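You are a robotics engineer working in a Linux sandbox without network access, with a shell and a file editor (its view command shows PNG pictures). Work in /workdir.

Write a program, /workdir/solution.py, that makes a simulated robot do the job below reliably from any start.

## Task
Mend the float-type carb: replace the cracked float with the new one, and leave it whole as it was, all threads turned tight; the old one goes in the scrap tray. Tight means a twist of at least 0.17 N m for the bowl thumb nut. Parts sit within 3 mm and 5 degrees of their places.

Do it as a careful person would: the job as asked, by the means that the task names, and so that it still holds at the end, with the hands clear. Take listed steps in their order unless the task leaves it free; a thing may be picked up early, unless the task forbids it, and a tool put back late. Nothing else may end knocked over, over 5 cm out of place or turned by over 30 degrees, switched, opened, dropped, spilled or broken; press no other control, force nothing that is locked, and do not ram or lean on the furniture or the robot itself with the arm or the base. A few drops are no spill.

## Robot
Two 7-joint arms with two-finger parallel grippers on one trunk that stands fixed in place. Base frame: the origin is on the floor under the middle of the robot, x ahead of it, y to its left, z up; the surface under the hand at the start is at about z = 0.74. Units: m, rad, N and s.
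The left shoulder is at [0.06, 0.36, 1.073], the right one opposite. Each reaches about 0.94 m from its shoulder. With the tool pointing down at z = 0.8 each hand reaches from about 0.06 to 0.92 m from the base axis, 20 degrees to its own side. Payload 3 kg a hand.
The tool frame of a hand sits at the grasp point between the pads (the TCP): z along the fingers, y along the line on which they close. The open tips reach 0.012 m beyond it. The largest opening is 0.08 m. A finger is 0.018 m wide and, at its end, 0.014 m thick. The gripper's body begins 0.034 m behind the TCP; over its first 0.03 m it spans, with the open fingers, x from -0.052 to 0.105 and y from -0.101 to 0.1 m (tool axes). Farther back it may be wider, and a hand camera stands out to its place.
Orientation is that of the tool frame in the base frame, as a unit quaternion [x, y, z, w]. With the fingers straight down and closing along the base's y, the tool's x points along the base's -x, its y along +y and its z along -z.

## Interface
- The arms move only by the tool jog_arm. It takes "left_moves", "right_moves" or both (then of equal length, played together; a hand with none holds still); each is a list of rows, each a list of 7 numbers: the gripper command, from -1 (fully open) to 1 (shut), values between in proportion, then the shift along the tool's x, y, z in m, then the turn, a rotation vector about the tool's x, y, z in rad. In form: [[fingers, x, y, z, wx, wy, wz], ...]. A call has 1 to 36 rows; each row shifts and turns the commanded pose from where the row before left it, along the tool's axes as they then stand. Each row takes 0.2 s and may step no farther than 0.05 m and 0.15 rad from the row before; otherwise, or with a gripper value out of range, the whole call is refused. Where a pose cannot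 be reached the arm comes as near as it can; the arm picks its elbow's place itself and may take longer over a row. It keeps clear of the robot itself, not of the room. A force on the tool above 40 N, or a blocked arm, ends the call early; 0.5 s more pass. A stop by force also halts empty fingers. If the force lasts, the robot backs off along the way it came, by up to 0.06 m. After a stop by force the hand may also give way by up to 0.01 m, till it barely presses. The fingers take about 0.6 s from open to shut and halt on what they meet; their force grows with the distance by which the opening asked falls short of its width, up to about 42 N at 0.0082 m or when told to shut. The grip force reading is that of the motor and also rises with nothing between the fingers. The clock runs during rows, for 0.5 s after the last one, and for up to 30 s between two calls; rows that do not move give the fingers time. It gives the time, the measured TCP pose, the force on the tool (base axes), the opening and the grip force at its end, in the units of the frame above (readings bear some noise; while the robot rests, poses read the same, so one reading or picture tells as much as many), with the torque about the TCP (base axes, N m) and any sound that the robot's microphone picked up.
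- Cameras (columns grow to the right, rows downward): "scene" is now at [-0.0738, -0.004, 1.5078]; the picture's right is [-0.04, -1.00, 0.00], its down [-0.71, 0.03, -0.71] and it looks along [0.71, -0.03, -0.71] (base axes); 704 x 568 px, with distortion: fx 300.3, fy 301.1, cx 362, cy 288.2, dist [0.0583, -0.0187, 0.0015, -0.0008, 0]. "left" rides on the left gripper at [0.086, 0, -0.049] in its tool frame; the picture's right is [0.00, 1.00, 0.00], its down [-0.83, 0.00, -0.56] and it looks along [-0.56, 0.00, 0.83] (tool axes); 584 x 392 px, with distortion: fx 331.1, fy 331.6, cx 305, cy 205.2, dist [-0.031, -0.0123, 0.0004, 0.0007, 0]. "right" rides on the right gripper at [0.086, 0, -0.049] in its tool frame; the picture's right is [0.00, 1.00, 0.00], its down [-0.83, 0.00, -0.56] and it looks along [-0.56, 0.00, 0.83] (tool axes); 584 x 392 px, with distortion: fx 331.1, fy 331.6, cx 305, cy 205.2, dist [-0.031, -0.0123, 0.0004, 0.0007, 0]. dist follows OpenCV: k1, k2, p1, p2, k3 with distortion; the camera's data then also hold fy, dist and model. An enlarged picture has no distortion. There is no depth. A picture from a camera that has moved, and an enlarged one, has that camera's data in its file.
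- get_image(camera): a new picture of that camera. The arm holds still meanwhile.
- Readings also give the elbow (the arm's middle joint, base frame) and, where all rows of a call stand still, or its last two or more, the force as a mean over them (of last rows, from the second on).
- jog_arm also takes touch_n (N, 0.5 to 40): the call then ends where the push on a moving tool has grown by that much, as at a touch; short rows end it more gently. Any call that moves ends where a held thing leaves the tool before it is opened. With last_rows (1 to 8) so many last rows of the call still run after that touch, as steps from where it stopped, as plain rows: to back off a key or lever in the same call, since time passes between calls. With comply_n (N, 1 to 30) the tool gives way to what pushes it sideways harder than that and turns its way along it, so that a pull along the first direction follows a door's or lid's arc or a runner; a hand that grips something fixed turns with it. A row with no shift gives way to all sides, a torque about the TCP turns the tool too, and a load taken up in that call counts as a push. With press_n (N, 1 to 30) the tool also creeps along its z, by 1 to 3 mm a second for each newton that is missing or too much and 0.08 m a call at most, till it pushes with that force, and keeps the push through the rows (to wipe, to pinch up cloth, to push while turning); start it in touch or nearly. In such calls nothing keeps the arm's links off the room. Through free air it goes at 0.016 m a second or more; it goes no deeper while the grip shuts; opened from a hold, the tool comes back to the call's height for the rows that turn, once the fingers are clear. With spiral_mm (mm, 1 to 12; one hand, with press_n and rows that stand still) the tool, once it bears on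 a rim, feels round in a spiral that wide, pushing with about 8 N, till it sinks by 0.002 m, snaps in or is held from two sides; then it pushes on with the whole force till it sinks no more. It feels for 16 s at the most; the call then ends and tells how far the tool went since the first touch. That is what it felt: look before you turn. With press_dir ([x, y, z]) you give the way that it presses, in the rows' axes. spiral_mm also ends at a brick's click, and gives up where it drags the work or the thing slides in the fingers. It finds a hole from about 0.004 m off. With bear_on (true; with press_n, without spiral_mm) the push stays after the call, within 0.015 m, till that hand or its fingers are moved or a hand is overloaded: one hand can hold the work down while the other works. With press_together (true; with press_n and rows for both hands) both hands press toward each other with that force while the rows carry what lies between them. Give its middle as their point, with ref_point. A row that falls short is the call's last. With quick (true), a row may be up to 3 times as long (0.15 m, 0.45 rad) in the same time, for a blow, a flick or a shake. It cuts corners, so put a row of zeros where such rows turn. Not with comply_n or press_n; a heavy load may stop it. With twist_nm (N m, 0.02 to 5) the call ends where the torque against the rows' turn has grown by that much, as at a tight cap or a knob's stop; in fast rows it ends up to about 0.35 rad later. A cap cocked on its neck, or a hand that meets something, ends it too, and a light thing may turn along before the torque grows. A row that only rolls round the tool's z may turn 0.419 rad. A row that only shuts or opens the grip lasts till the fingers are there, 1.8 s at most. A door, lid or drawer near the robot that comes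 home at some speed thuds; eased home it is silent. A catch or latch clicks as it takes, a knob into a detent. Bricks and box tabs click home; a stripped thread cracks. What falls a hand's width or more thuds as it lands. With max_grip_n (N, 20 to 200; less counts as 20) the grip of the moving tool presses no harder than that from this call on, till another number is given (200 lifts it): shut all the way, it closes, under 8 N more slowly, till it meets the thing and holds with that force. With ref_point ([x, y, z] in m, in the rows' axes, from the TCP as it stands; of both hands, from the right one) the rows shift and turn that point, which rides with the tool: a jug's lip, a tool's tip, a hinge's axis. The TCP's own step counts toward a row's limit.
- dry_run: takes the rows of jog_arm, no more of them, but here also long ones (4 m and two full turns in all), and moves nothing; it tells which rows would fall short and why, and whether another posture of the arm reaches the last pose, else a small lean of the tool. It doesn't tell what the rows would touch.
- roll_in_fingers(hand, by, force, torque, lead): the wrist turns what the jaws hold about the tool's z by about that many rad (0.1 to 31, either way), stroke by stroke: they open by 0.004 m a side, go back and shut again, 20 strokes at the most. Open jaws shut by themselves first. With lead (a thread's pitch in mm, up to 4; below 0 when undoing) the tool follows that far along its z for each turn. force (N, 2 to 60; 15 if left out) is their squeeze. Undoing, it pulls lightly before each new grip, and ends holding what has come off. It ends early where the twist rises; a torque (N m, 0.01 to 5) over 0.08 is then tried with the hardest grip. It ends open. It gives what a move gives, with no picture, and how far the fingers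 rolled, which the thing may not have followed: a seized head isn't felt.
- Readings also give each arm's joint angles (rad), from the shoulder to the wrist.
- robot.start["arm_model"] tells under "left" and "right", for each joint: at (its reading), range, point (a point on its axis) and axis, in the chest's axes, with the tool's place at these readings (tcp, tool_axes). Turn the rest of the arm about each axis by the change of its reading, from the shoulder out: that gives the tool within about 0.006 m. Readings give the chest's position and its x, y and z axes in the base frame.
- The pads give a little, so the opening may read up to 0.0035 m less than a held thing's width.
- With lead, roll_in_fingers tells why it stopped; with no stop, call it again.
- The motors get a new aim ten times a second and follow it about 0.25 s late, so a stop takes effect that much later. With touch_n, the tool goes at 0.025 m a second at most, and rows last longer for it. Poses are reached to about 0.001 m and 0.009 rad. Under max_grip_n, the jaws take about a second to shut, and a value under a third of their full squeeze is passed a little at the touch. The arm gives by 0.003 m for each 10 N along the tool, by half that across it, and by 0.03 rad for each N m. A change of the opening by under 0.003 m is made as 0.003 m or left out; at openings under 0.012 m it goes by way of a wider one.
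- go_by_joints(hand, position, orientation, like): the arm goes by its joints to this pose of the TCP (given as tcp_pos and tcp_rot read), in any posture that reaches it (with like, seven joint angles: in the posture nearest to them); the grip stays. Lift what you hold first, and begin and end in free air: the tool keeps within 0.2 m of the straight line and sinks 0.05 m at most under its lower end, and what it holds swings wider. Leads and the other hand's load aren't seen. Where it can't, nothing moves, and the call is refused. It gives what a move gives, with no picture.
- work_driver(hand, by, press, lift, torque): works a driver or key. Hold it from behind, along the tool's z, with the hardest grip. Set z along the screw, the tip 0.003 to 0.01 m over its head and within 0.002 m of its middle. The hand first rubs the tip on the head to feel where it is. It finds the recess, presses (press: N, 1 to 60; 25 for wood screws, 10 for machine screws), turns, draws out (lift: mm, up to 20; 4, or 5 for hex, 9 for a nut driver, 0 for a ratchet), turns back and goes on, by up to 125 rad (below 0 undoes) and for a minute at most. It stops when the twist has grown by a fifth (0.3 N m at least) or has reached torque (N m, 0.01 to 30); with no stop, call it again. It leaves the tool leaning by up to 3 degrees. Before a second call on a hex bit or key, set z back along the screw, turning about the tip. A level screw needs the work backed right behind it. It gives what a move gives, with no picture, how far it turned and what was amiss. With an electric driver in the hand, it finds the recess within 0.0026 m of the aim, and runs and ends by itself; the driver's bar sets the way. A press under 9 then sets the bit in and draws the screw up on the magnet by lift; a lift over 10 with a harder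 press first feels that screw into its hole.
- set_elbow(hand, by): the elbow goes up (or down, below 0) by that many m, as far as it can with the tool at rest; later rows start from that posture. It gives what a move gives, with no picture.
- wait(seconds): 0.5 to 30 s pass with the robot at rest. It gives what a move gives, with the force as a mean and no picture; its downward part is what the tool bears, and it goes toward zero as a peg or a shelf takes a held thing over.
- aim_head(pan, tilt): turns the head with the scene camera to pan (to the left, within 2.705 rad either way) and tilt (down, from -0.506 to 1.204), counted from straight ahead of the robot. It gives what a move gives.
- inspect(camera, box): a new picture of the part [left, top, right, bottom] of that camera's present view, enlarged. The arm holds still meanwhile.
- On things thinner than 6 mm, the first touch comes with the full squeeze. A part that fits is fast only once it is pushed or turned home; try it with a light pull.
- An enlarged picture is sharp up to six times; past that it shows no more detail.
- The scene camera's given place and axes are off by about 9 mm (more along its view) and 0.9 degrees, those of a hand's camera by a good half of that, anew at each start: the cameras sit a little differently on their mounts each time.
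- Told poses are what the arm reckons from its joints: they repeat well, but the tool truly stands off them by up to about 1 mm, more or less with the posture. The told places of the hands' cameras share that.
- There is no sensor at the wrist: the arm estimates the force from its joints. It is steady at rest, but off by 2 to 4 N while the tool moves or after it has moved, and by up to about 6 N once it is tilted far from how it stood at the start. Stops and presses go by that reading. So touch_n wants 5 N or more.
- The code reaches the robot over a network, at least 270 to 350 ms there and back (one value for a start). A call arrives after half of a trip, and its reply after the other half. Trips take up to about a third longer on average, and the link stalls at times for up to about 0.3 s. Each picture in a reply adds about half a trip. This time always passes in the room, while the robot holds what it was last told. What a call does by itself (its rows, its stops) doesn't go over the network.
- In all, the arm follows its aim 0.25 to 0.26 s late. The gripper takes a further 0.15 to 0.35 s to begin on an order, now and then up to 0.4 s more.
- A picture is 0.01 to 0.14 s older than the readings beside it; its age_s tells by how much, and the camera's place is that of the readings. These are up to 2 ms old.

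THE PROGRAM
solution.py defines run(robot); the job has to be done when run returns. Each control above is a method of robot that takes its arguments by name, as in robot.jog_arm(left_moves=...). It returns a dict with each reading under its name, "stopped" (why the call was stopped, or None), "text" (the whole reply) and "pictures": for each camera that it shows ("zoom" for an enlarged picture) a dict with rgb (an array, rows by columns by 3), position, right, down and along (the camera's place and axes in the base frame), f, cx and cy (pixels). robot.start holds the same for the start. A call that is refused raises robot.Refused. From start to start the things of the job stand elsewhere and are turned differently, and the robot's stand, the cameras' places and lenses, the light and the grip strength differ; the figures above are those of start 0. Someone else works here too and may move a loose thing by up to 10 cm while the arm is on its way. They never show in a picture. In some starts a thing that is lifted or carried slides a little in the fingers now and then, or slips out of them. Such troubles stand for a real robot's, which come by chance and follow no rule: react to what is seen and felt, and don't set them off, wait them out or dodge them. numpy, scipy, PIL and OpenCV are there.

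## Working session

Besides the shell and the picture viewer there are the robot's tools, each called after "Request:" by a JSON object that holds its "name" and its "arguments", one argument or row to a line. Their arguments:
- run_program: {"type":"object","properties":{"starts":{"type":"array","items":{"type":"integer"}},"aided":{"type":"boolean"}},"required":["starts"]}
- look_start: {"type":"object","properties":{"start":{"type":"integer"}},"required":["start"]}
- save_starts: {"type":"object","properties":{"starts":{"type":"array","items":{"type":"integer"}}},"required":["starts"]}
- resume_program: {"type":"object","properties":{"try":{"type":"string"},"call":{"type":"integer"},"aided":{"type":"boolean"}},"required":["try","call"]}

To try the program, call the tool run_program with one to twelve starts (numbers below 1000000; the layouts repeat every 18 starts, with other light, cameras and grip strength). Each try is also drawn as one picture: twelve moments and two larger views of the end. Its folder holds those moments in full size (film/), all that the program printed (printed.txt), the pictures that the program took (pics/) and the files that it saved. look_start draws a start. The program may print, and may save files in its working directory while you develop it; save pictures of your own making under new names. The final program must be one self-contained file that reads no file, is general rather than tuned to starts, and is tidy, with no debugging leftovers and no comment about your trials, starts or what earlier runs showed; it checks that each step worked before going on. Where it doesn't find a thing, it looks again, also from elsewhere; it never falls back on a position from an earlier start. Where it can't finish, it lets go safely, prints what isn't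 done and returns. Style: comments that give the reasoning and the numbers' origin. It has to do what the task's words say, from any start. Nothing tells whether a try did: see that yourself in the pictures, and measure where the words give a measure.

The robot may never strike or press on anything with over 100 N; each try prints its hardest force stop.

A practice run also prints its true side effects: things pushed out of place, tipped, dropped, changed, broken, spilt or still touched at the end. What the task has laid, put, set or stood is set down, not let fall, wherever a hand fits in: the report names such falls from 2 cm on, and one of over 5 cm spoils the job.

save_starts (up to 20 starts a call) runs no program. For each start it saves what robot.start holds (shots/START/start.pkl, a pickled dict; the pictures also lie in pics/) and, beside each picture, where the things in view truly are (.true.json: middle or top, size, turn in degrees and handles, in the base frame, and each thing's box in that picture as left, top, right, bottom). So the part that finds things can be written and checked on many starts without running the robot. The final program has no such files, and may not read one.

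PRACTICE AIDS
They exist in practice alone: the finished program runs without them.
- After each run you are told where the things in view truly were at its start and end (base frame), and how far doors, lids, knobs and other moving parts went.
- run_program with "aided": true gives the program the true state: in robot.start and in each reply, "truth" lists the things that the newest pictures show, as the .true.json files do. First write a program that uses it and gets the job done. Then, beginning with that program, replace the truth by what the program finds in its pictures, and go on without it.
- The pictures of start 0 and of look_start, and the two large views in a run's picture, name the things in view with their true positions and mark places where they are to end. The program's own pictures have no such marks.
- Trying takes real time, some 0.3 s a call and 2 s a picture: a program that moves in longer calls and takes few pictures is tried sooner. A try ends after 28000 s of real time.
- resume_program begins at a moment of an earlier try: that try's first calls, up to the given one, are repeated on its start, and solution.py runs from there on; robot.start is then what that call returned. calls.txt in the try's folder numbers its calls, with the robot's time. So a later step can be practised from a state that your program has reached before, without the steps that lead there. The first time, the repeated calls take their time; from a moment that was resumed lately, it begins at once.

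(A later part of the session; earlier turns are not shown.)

```bash
cd /workdir; ls; ls runs; cat dev/xlib.py; cat dev/e9.py; cat mont.py; cat pr.sh
```

```text
dev
mont.py
pics
pr.sh
runs
shots
solution.py
start0
002_start0
003_start0
004_start0
005_start0
006_start0
007_start0
008_start0
009_start0
010_start0
011_start1
011_start10
011_start11
011_start3
011_start5
011_start7
import numpy as np, pickle
from scipy.spatial.transform import Rotation as Rot
np.set_printoptions(precision=4,suppress=True,linewidth=200)
D=Rot.from_quat([0,1,0,0])
def down(yaw): return Rot.from_rotvec([0,0,yaw])*D
class X:
    def __init__(s,robot):
        s.robot=robot; s.r=robot.start; s.g={'left':-1,'right':-1}; s.n=0
        if 'right_tcp_pos' not in s.r: s.r=robot.wait(seconds=0.5)
    def pose(s,h): return np.array(s.r[h+'_tcp_pos']),Rot.from_quat(s.r[h+'_tcp_rot'])
    def show(s,h,tag=''):
        r=s.r; p,R=s.pose(h)
        print(f"[{r['t']:.1f}] {tag} p={p} rv={(R*D.inv()).as_rotvec()} F={r[h+'_wrist_force']} T={r[h+'_torque']} w={r[h+'_gripper_width']} gf={r[h+'_gripper_force']} stop={r['stopped']}")
        for l in r['text'].split('\n'):
            if not l.startswith(('t:','left_','right_','chest','head pan','left joints allow','right joints allow')): print('      |',l)
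    def call(s,name,h,tag='',**k):
        s.r=getattr(s.robot,name)(**k); s.show(h,name+' '+tag); return s.r
    def rows(s,h,rows,tag='',**k):
        return s.call('jog_arm',h,tag,**{h+'_moves':[list(map(float,r)) for r in rows]},**k)
    def move(s,h,p,R=None,g=None,step=0.04,tag='',**k):
        if g is not None: s.g[h]=g
        p0,R0=s.pose(h); p=np.array(p,float)
        if R is None: R=R0
        rv=(R0.inv()*R).as_rotvec()
        n=int(max(np.linalg.norm(p-p0)/step,np.linalg.norm(rv)/0.14))+1
        rows=[[s.g[h]]+list((R0*Rot.from_rotvec(rv*i/n)).inv().apply((p-p0)/n))+list(rv/n) for i in range(n)]
        return s.rows(h,rows,tag+f' ->{p}',**k)
    def grip(s,h,w,**k):
        s.g[h]=1-2*w/0.08
        return s.rows(h,[[s.g[h],0,0,0,0,0,0]]*2,f'grip {w}',**k)
    def truth(s,cam,names=('new float','cracked float','float bowl','fiber washer','bowl thumb nut'),box=None):
        r=s.robot.get_image(camera=cam) if box is None else s.robot.inspect(camera=cam,box=box)
        out={}
        for t in r.get('truth',[]):
            if 'centre' in t:
                out[t['name']]=t
                if t['name'] in names: print('      T',t['name'],t['centre'],t['yaw'],t['tilt'],t['foot_top_z'])
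        return out
def run(robot):
    x=X(robot); r=np.radians
    tr={t['name']:t for t in robot.start['truth'] if 'centre' in t}
    C=np.array(tr['float bowl']['centre'][:2]); Fl=np.array(tr['new float']['centre'][:2])
    h='left' if C[1]>0.01 or (abs(C[1])<0.01 and Fl[1]>0) else 'right'; o='right' if h=='left' else 'left'
    sg=1 if h=='left' else -1
    log=[]
    def proj(p,P):
        v=np.array(P)-p['position']; z=v@p['along']; return np.array([p['f']*(v@p['right'])/z+p['cx'],p['f']*(v@p['down'])/z+p['cy']]),z
    def cam(h):
        p,R=x.pose(h); M=R.as_matrix()
        return dict(position=p+M@[0.086,0,-0.049],right=M[:,1],down=M@[-0.828,0,-0.561],along=M@[-0.561,0,0.828],f=331.,cx=305.,cy=205.)
    def shot(tag,c,P=None,half=0.05,box=None):
        if P is not None:
            uv,z=proj(cam(c),P); w=331*half/z
            uv=np.clip(uv,[1.49*w,w],[584-1.49*w,392-w])
            box=[max(0,int(uv[0]-1.49*w)),max(0,int(uv[1]-w)),min(584,int(uv[0]+1.49*w)),min(392,int(uv[1]+w))]
        q=robot.get_image(camera=c) if box is None else robot.inspect(camera=c,box=box)
        p=dict(list(q['pictures'].values())[0]); 
        import cv2
        p['png']=cv2.imencode('.png',p.pop('rgb'))[1].tobytes()
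        log.append(dict(tag=tag,cam=c,pic=p,truth=q['truth'],read={k:v for k,v in x.r.items() if k not in('pictures','truth')}))
        return {t['name']:t for t in q['truth'] if 'centre' in t}
    def to(p,R=D,**k): x.move(h,p,R,**k)
    x.move(o,[0.42,-sg*0.46,1.08],D)
    to([0.42,sg*0.46,1.08])
    shot('scene','scene')
    shot('scenezoom','scene',box=[230,200,480,400])
    to([C[0]-0.06,C[1]-0.02,1.03]); shot('st0',h)
    to([C[0]-0.06,C[1]+0.02,1.03]); shot('st1',h)
    for k,(yaw,z,tilt) in enumerate([(0,0.92,0),(0,0.89,0),(-90*sg,0.89,0),(-180*sg,0.89,0),(-90*sg,0.95,0),(0,0.89,-0.5)]):
        to([C[0]+0.08*tilt,C[1],z],Rot.from_rotvec([0,tilt,0])*down(r(yaw)*0.995))
        shot(f'cal{k}',h,[*C,0.80],0.055)
    to([C[0]-0.05,C[1],0.93])
    S={'left':np.array([0.06,0.36]),'right':np.array([0.06,-0.36])}
    if np.linalg.norm(Fl-S[h])>0.78:
        to([0.42,sg*0.46,1.08]); h,o=o,h; sg=-sg
    b=np.degrees(np.arctan2(*(C-Fl)[::-1]))
    ys=[(b+a+180)%360-180 for a in (50,130,-50,-130)] if np.linalg.norm(C-Fl)<0.15 else [0]
    y=r(min(ys,key=abs))
    to([*Fl,0.93],down(y),g=-0.5)
    t=shot('fl0',h); Fl=np.array(t['new float']['centre'][:2])
    to([*Fl,0.875],down(y))
    t=shot('fl1',h,[*Fl,0.755],0.04); Fl=np.array(t['new float']['centre'][:2])
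    spots=[np.array([0.45,0.05]),np.array([0.47,-0.07])]
    for i in range(5):
        to([*Fl,0.875],down(y)); to([*Fl,0.761],down(y),step=0.025)
        x.grip(h,0)
        def chk(tag):
            t=shot(tag,h,box=[160,192,450,392]).get('new float'); p,R=x.pose(h)
            print('   HELD',tag,None if t is None else (R.inv().apply(np.array(t['centre'])-p).round(4),t['centre'],t['yaw'],t['tilt']),x.r[h+'_gripper_width'])
            return t
        chk('grip')
        to([*Fl,0.88],down(y)); chk('up')
        Fl=spots[i%2]; y=0
        to([*Fl,0.88],down(y)); chk('over')
        if x.r[h+'_gripper_width']>0.03:
            to([*Fl,0.775]); to([*Fl,0.75],touch_n=6)
        x.grip(h,0.06)
        to([*Fl,0.90]); t=shot('down',h).get('new float'); print('   DOWN',t)
        if t is None or t['tilt']>20: break
        Fl=np.array(t['centre'][:2])
    pickle.dump(log,open('log.pkl','wb'))
import sys
from PIL import Image, ImageDraw
def mont(files,out,cols=3,w=584):
    ims=[Image.open(f).convert('RGB') for f in files]
    ims=[i.resize((w,int(i.height*w/i.width))) for i in ims]
    h=max(i.height for i in ims)
    rows=(len(ims)+cols-1)//cols
    W=Image.new('RGB',(w*cols,h*rows))
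    for k,i in enumerate(ims):
        ImageDraw.Draw(i).text((3,3),'/'.join(files[k].split('/')[-3:]),fill=(255,0,255))
        W.paste(i,((k%cols)*w,(k//cols)*h))
    W.save(out)
if __name__=='__main__':
    mont(sys.argv[4:],sys.argv[1],int(sys.argv[2]),int(sys.argv[3]))
#!/bin/bash
d=${1:-$(ls -d runs/* | tail -1)}
grep -v "^      | stopped in" $d/printed.txt | sed 's/jog_arm //; s/stop=None//; s/; the commanded pose now.*//' | cut -c1-230
```

```bash
cd /workdir; mkdir -p pics/l; cat > dev/dump.py <<'E'
import pickle,sys,cv2,numpy as np
from PIL import Image
def load(run):
    L=pickle.load(open(f'{run}/log.pkl','rb'))
    for e in L:
        if 'pic' in e and 'png' in e['pic']:
            e['pic']['rgb']=cv2.imdecode(np.frombuffer(e['pic'].pop('png'),np.uint8),1)
    return L
if __name__=='__main__':
    L=load(sys.argv[1])
    for i,e in enumerate(L):
        Image.fromarray(e['pic']['rgb']).save(f'pics/l/{i:02d}_{e["tag"]}.png')
        print(i,e['tag'],e['cam'],e['pic']['rgb'].shape,round(e['pic']['f']),[k for k in e['pic'] if k!='rgb'] if i<4 else '')
E
rm -f pics/l/*; python dev/dump.py runs/011_start3; python mont.py pics/m.png 3 584 $(ls pics/l/* | head -12)
```

```text
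0 scene scene (568, 704, 3) 315 ['position', 'right', 'down', 'along', 'f', 'cx', 'cy', 'fy', 'dist', 'model', 'age_s']
1 scenezoom scene (570, 704, 3) 895 ['position', 'right', 'down', 'along', 'f', 'cx', 'cy', 'age_s']
2 st0 right (392, 584, 3) 331 ['position', 'right', 'down', 'along', 'f', 'cx', 'cy', 'fy', 'dist', 'model', 'age_s']
3 st1 right (392, 584, 3) 331 ['position', 'right', 'down', 'along', 'f', 'cx', 'cy', 'fy', 'dist', 'model', 'age_s']
4 cal0 right (391, 584, 3) 660 
5 cal1 right (391, 584, 3) 574 
6 cal2 right (391, 584, 3) 574 
7 cal3 right (391, 584, 3) 571 
8 cal4 right (391, 584, 3) 749 
9 cal5 right (391, 584, 3) 583 
10 fl0 right (392, 584, 3) 331 
11 fl1 right (391, 584, 3) 914 
12 grip right (391, 584, 3) 637 
13 up right (391, 584, 3) 637 
14 over right (391, 584, 3) 637 
15 down right (392, 584, 3) 331 
16 grip right (391, 584, 3) 637 
17 up right (391, 584, 3) 637 
18 over right (391, 584, 3) 637 
19 down right (392, 584, 3) 331 
20 grip right (391, 584, 3) 637 
21 up right (391, 584, 3) 637 
22 over right (391, 584, 3) 637 
23 down right (392, 584, 3) 331 
24 grip right (391, 584, 3) 637 
25 up right (391, 584, 3) 637 
26 over right (391, 584, 3) 637 
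27 down right (392, 584, 3) 331 
28 grip right (391, 584, 3) 637 
29 up right (391, 584, 3) 637 
30 over right (391, 584, 3) 637 
31 down right (392, 584, 3) 331 
```

View /workdir/pics/m.png

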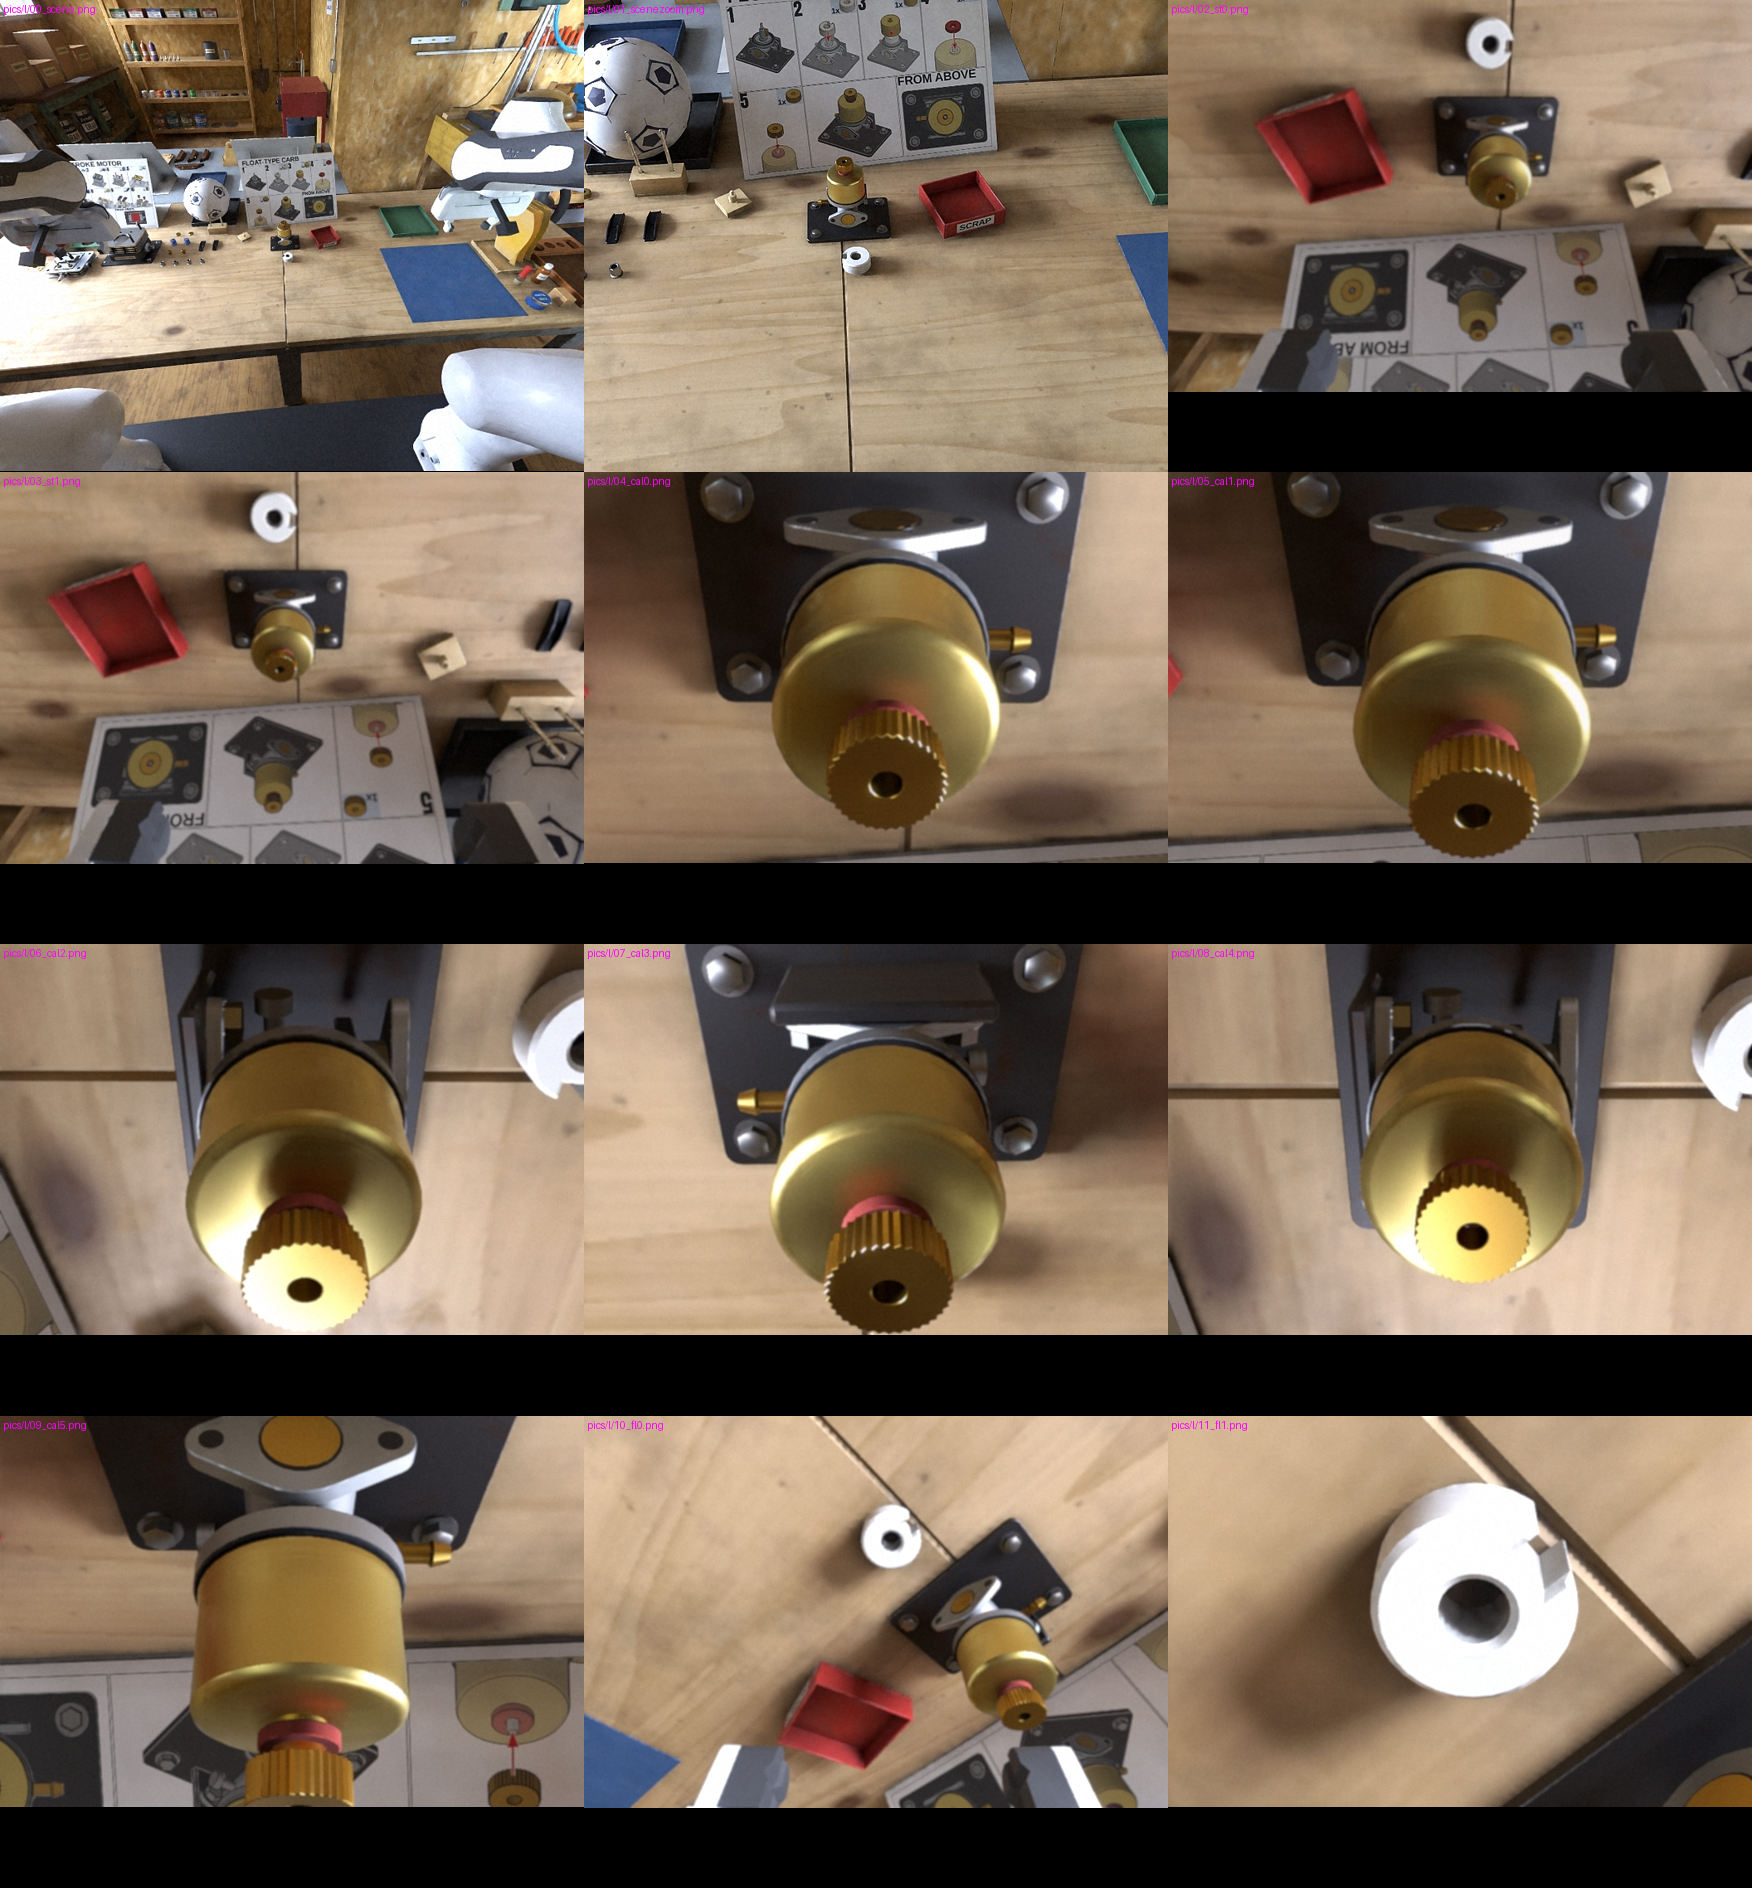

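```bash
cd /workdir; ls runs/004_start0/pics runs/005_start0/pics runs/007_start0/pics | grep png | tr '\n' ' '; python mont.py pics/m.png 4 440 $(ls runs/004_start0/pics/*.png runs/005_start0/pics/*.png runs/007_start0/pics/*.png | grep -v 000_ | head -40)
```

```text
031_left.png 034_left.png 037_left.png 039_left.png 041_left.png 042_zoom.png 046_left.png 050_left.png 052_left.png 053_zoom.png 055_left.png 056_zoom.png 057_left.png 059_left.png 060_zoom.png 065_left.png 068_left.png 070_zoom.png 073_left.png 075_left.png 080_left.png 083_left.png 085_left.png 086_zoom.png 088_left.png 089_zoom.png 091_left.png 092_zoom.png 097_left.png 099_left.png 100_zoom.png 101_zoom.png 103_zoom.png 106_zoom.png 102_left.png 108_left.png 110_left.png 111_zoom.png 113_left.png 116_left.png 122_left.png 123_zoom.png 125_left.png 127_left.png 130_zoom.png 136_left.png 139_left.png 142_left.png 145_left.png 151_left.png 154_left.png 155_zoom.png 157_left.png 160_left.png 167_left.png 169_left.png 
```

View /workdir/pics/m.png

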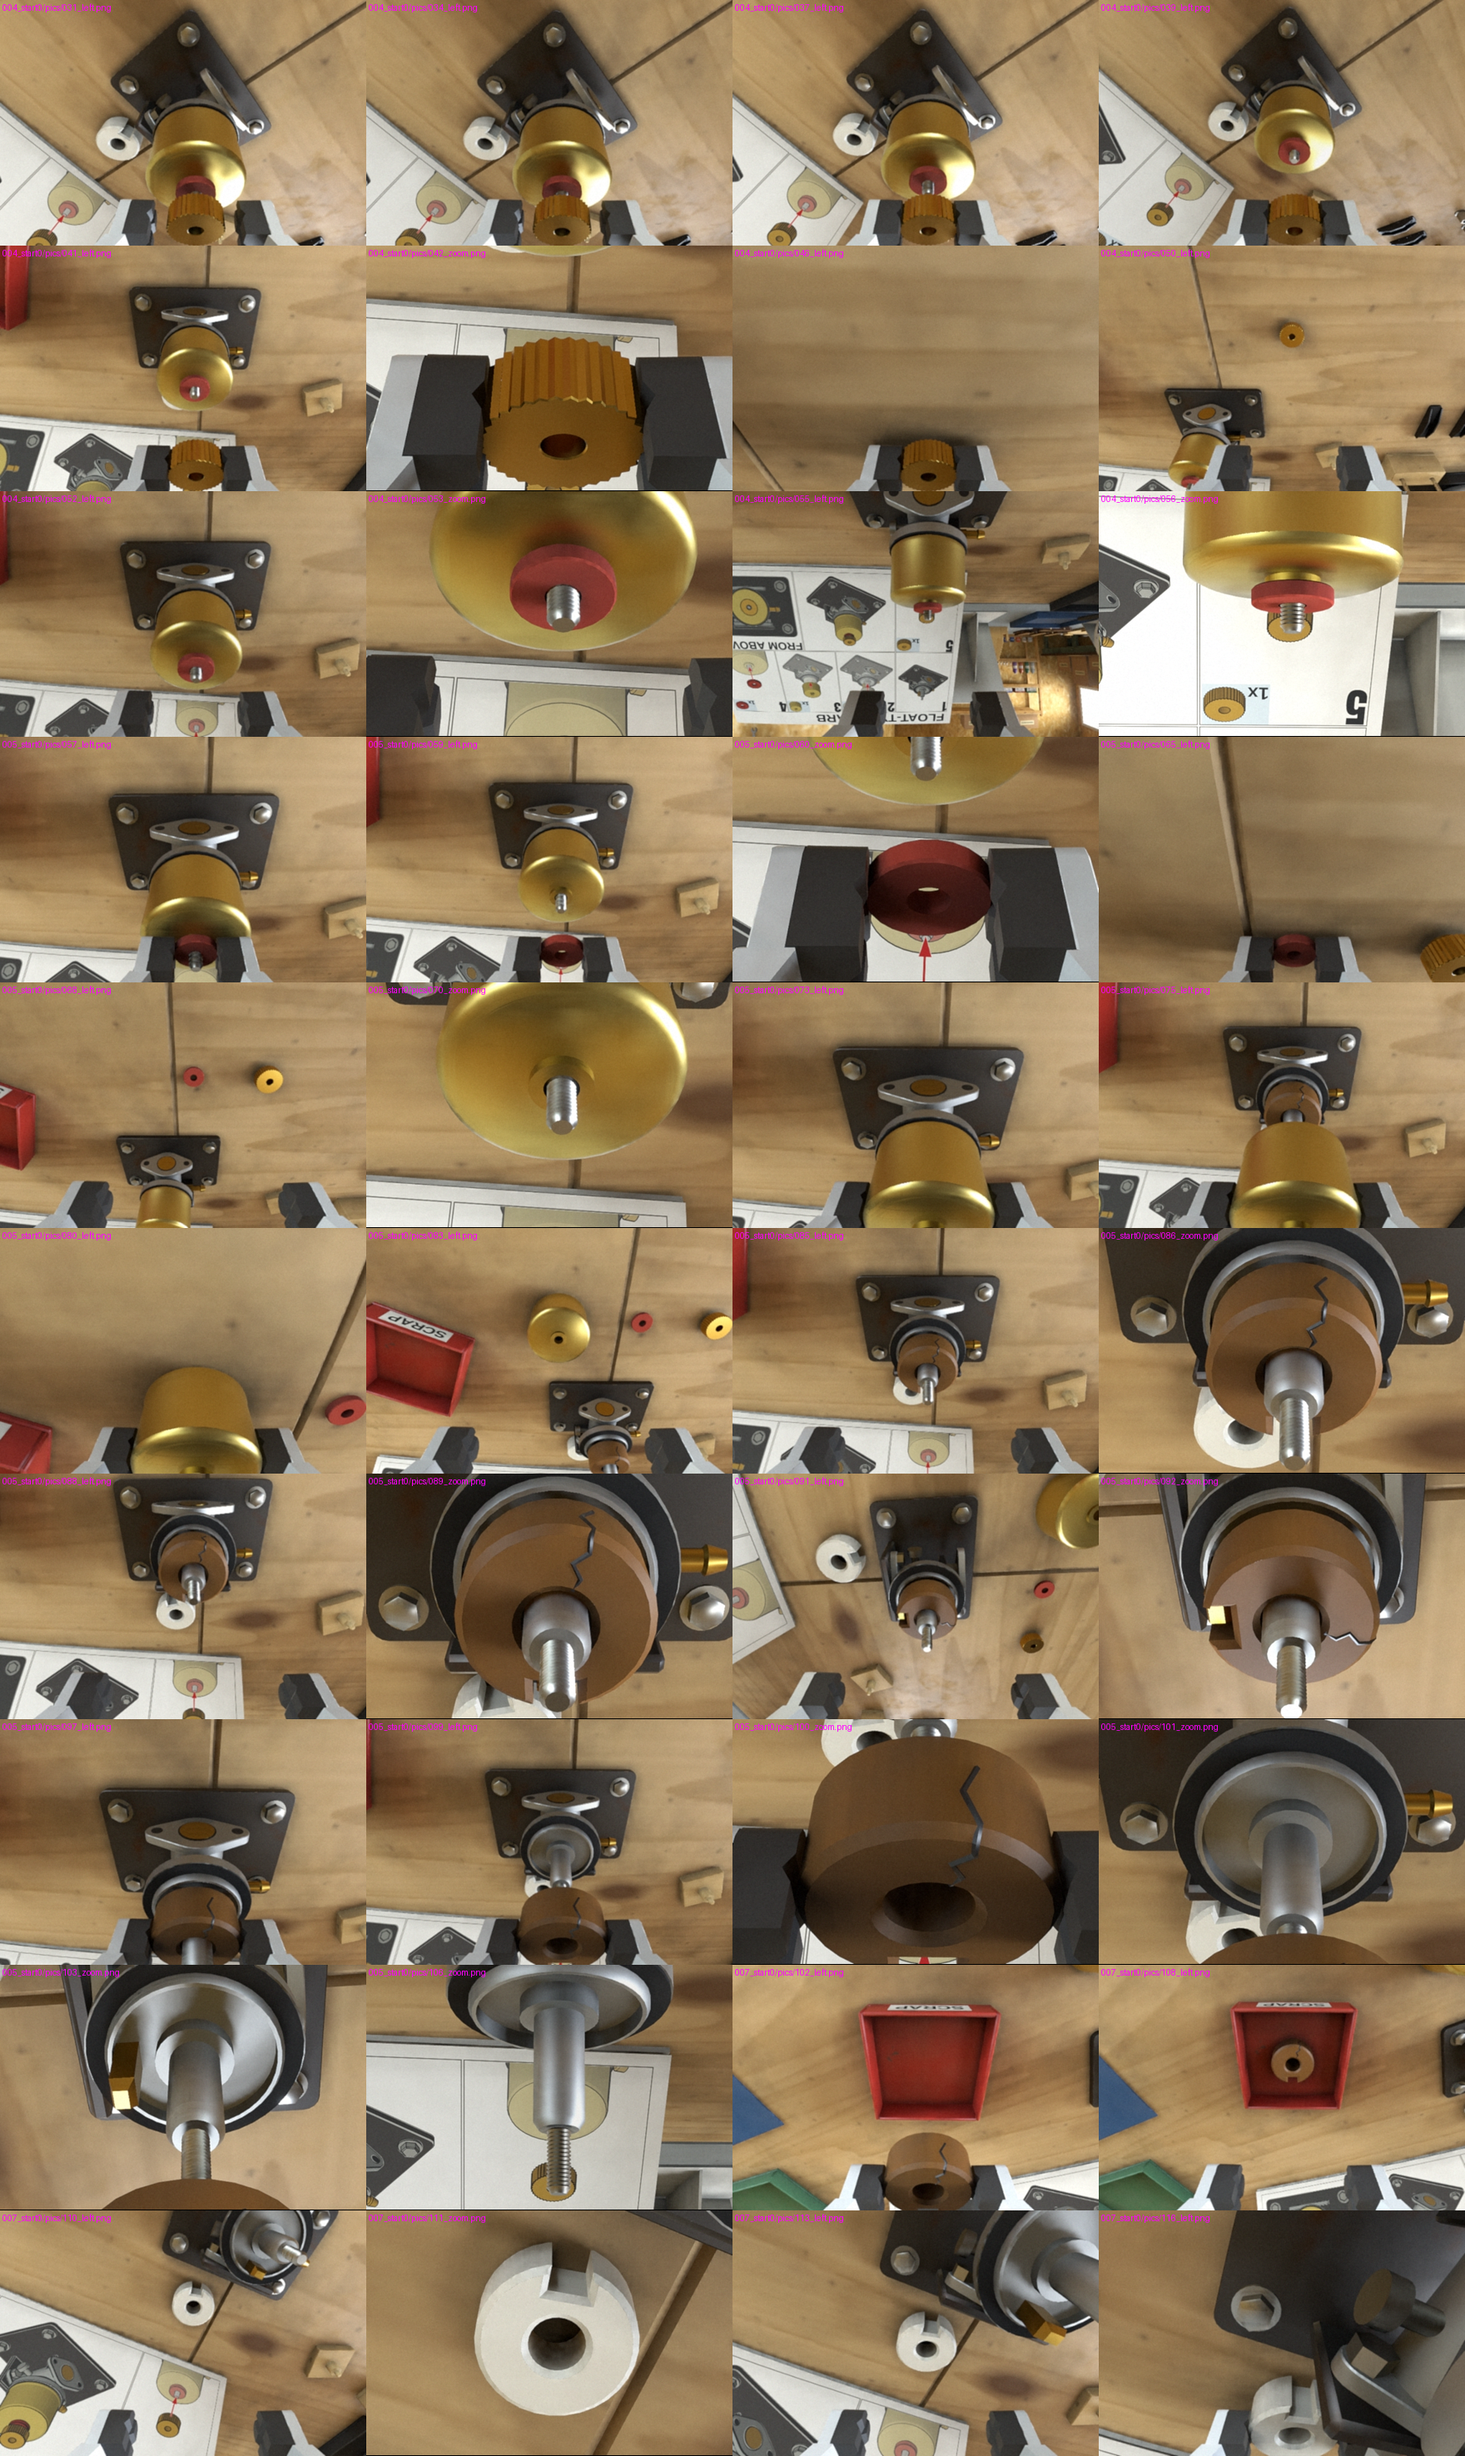

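```bash
cd /workdir; ls shots/0 shots/0/pics; python - <<'E'
import json,glob,numpy as np
for s in range(18):
    f=glob.glob(f'shots/{s}/**/*scene*.true.json',recursive=True)[0]
    T=json.load(open(f)); T=T if isinstance(T,list) else T.get('things',T)
    t={x['name']:x for x in T if 'centre' in x}
    if s==0: print(list(t)); print(t['float bowl'])
    g=lambda n:np.array(t[n]['centre'][:2]) if n in t else np.array([np.nan]*2)
    C,F,S=g('float bowl'),g('new float'),g('scrap tray')
    d=lambda p:'L%.2f R%.2f'%(np.linalg.norm(p-[.06,.36]),np.linalg.norm(p-[.06,-.36]))
    print(s,'C',C.round(2),d(C),'| F',(F-C).round(3),d(F),t.get('new float',{}).get('yaw'),'| T',(S-C).round(3),d(S),'| peg',(g('washer peg')-C).round(2) if 'washer peg' in t else '')
E
```

```text
shots/0:
pics
start.pkl

shots/0/pics:
000_left.json
000_left.png
000_left.true.json
000_right.json
000_right.png
000_right.true.json
000_scene.json
000_scene.png
000_scene.true.json
['new float', 'float bowl', 'fiber washer', 'bowl thumb nut', 'scrap tray', 'push rod', 'head nut', 'rocker arm', 'rocker nut', 'push rod stand', 'blue valve spring']
{'name': 'float bowl', 'centre': [0.67, 0.05, 0.817], 'size': [0.054, 0.053, 0.038], 'yaw': -90.0, 'tilt': 0, 'foot_top_z': [0.798, 0.836], 'box': [327, 272, 344, 289]}
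0 C [0.67 0.05] L0.68 R0.73 | F [ 0.077 -0.017] L0.76 R0.79 102.0 | T [-0.076 -0.203] L0.74 R0.57 | peg 
1 C [0.67 0.  ] L0.71 R0.71 | F [ 0.002 -0.096] L0.76 R0.67 111.0 | T [-0.106 -0.109] L0.69 R0.56 | peg [0.01 0.18]
2 C [0.72 0.  ] L0.75 R0.75 | F [-0.094 -0.032] L0.69 R0.65 176.0 | T [nan nan] Lnan Rnan | peg [0.07 0.12]
3 C [0.77 0.  ] L0.80 R0.80 | F [-0.094 -0.009] L0.72 R0.71 -5.0 | T [ 0.008 -0.173] L0.89 R0.74 | peg 
4 C [0.67 0.  ] L0.71 R0.71 | F [0.078 0.096] L0.74 R0.83 -28.0 | T [nan nan] Lnan Rnan | peg [0.  0.2]
5 C [ 0.67 -0.1 ] L0.76 R0.66 | F [0.07  0.215] L0.72 R0.83 -72.0 | T [ 0.039 -0.116] L0.87 R0.66 | peg [0.07 0.06]
6 C [0.72 0.05] L0.73 R0.78 | F [-0.112 -0.016] L0.64 R0.67 30.0 | T [ 0.013 -0.143] L0.81 R0.72 | peg [0.07 0.08]
7 C [ 0.67 -0.05] L0.73 R0.68 | F [-0.181  0.106] L0.53 R0.60 130.0 | T [-0.042 -0.227] L0.85 R0.57 | peg [0.02 0.19]
8 C [0.67 0.  ] L0.71 R0.71 | F [0.011 0.205] L0.64 R0.84 -74.0 | T [ 0.001 -0.195] L0.83 R0.63 | peg [-0.    0.09]
9 C [0.77 0.  ] L0.80 R0.80 | F [-0.105  0.086] L0.66 R0.75 -70.0 | T [-0.071 -0.177] L0.83 R0.66 | peg [-0.02  0.19]
10 C [0.67 0.05] L0.68 R0.73 | F [-0.121  0.101] L0.53 R0.71 35.0 | T [nan nan] Lnan Rnan | peg [-0.01  0.1 ]
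11 C [0.72 0.1 ] L0.71 R0.80 | F [-0.108 -0.035] L0.63 R0.70 -114.0 | T [ 0.023 -0.202] L0.82 R0.73 | peg [-0.02  0.1 ]
12 C [0.67 0.  ] L0.71 R0.71 | F [-0.067  0.186] L0.57 R0.77 14.0 | T [-0.006 -0.238] L0.85 R0.62 | peg [-0.06  0.11]
13 C [0.72 0.1 ] L0.71 R0.80 | F [-0.077  0.001] L0.64 R0.74 76.0 | T [nan nan] Lnan Rnan | peg [-0.05  0.16]
14 C [ 0.67 -0.05] L0.73 R0.68 | F [0.039 0.226] L0.67 R0.84 -85.0 | T [nan nan] Lnan Rnan | peg 
15 C [0.67 0.  ] L0.71 R0.71 | F [-0.126  0.015] L0.59 R0.61 -25.0 | T [ 0.035 -0.159] L0.83 R0.68 | peg [0.07 0.08]
16 C [0.72 0.05] L0.73 R0.78 | F [-0.15   0.125] L0.54 R0.74 123.0 | T [nan nan] Lnan Rnan | peg 
17 C [ 0.72 -0.05] L0.78 R0.73 | F [-0.074  0.04 ] L0.69 R0.68 -156.0 | T [nan nan] Lnan Rnan | peg [0.02 0.09]
```

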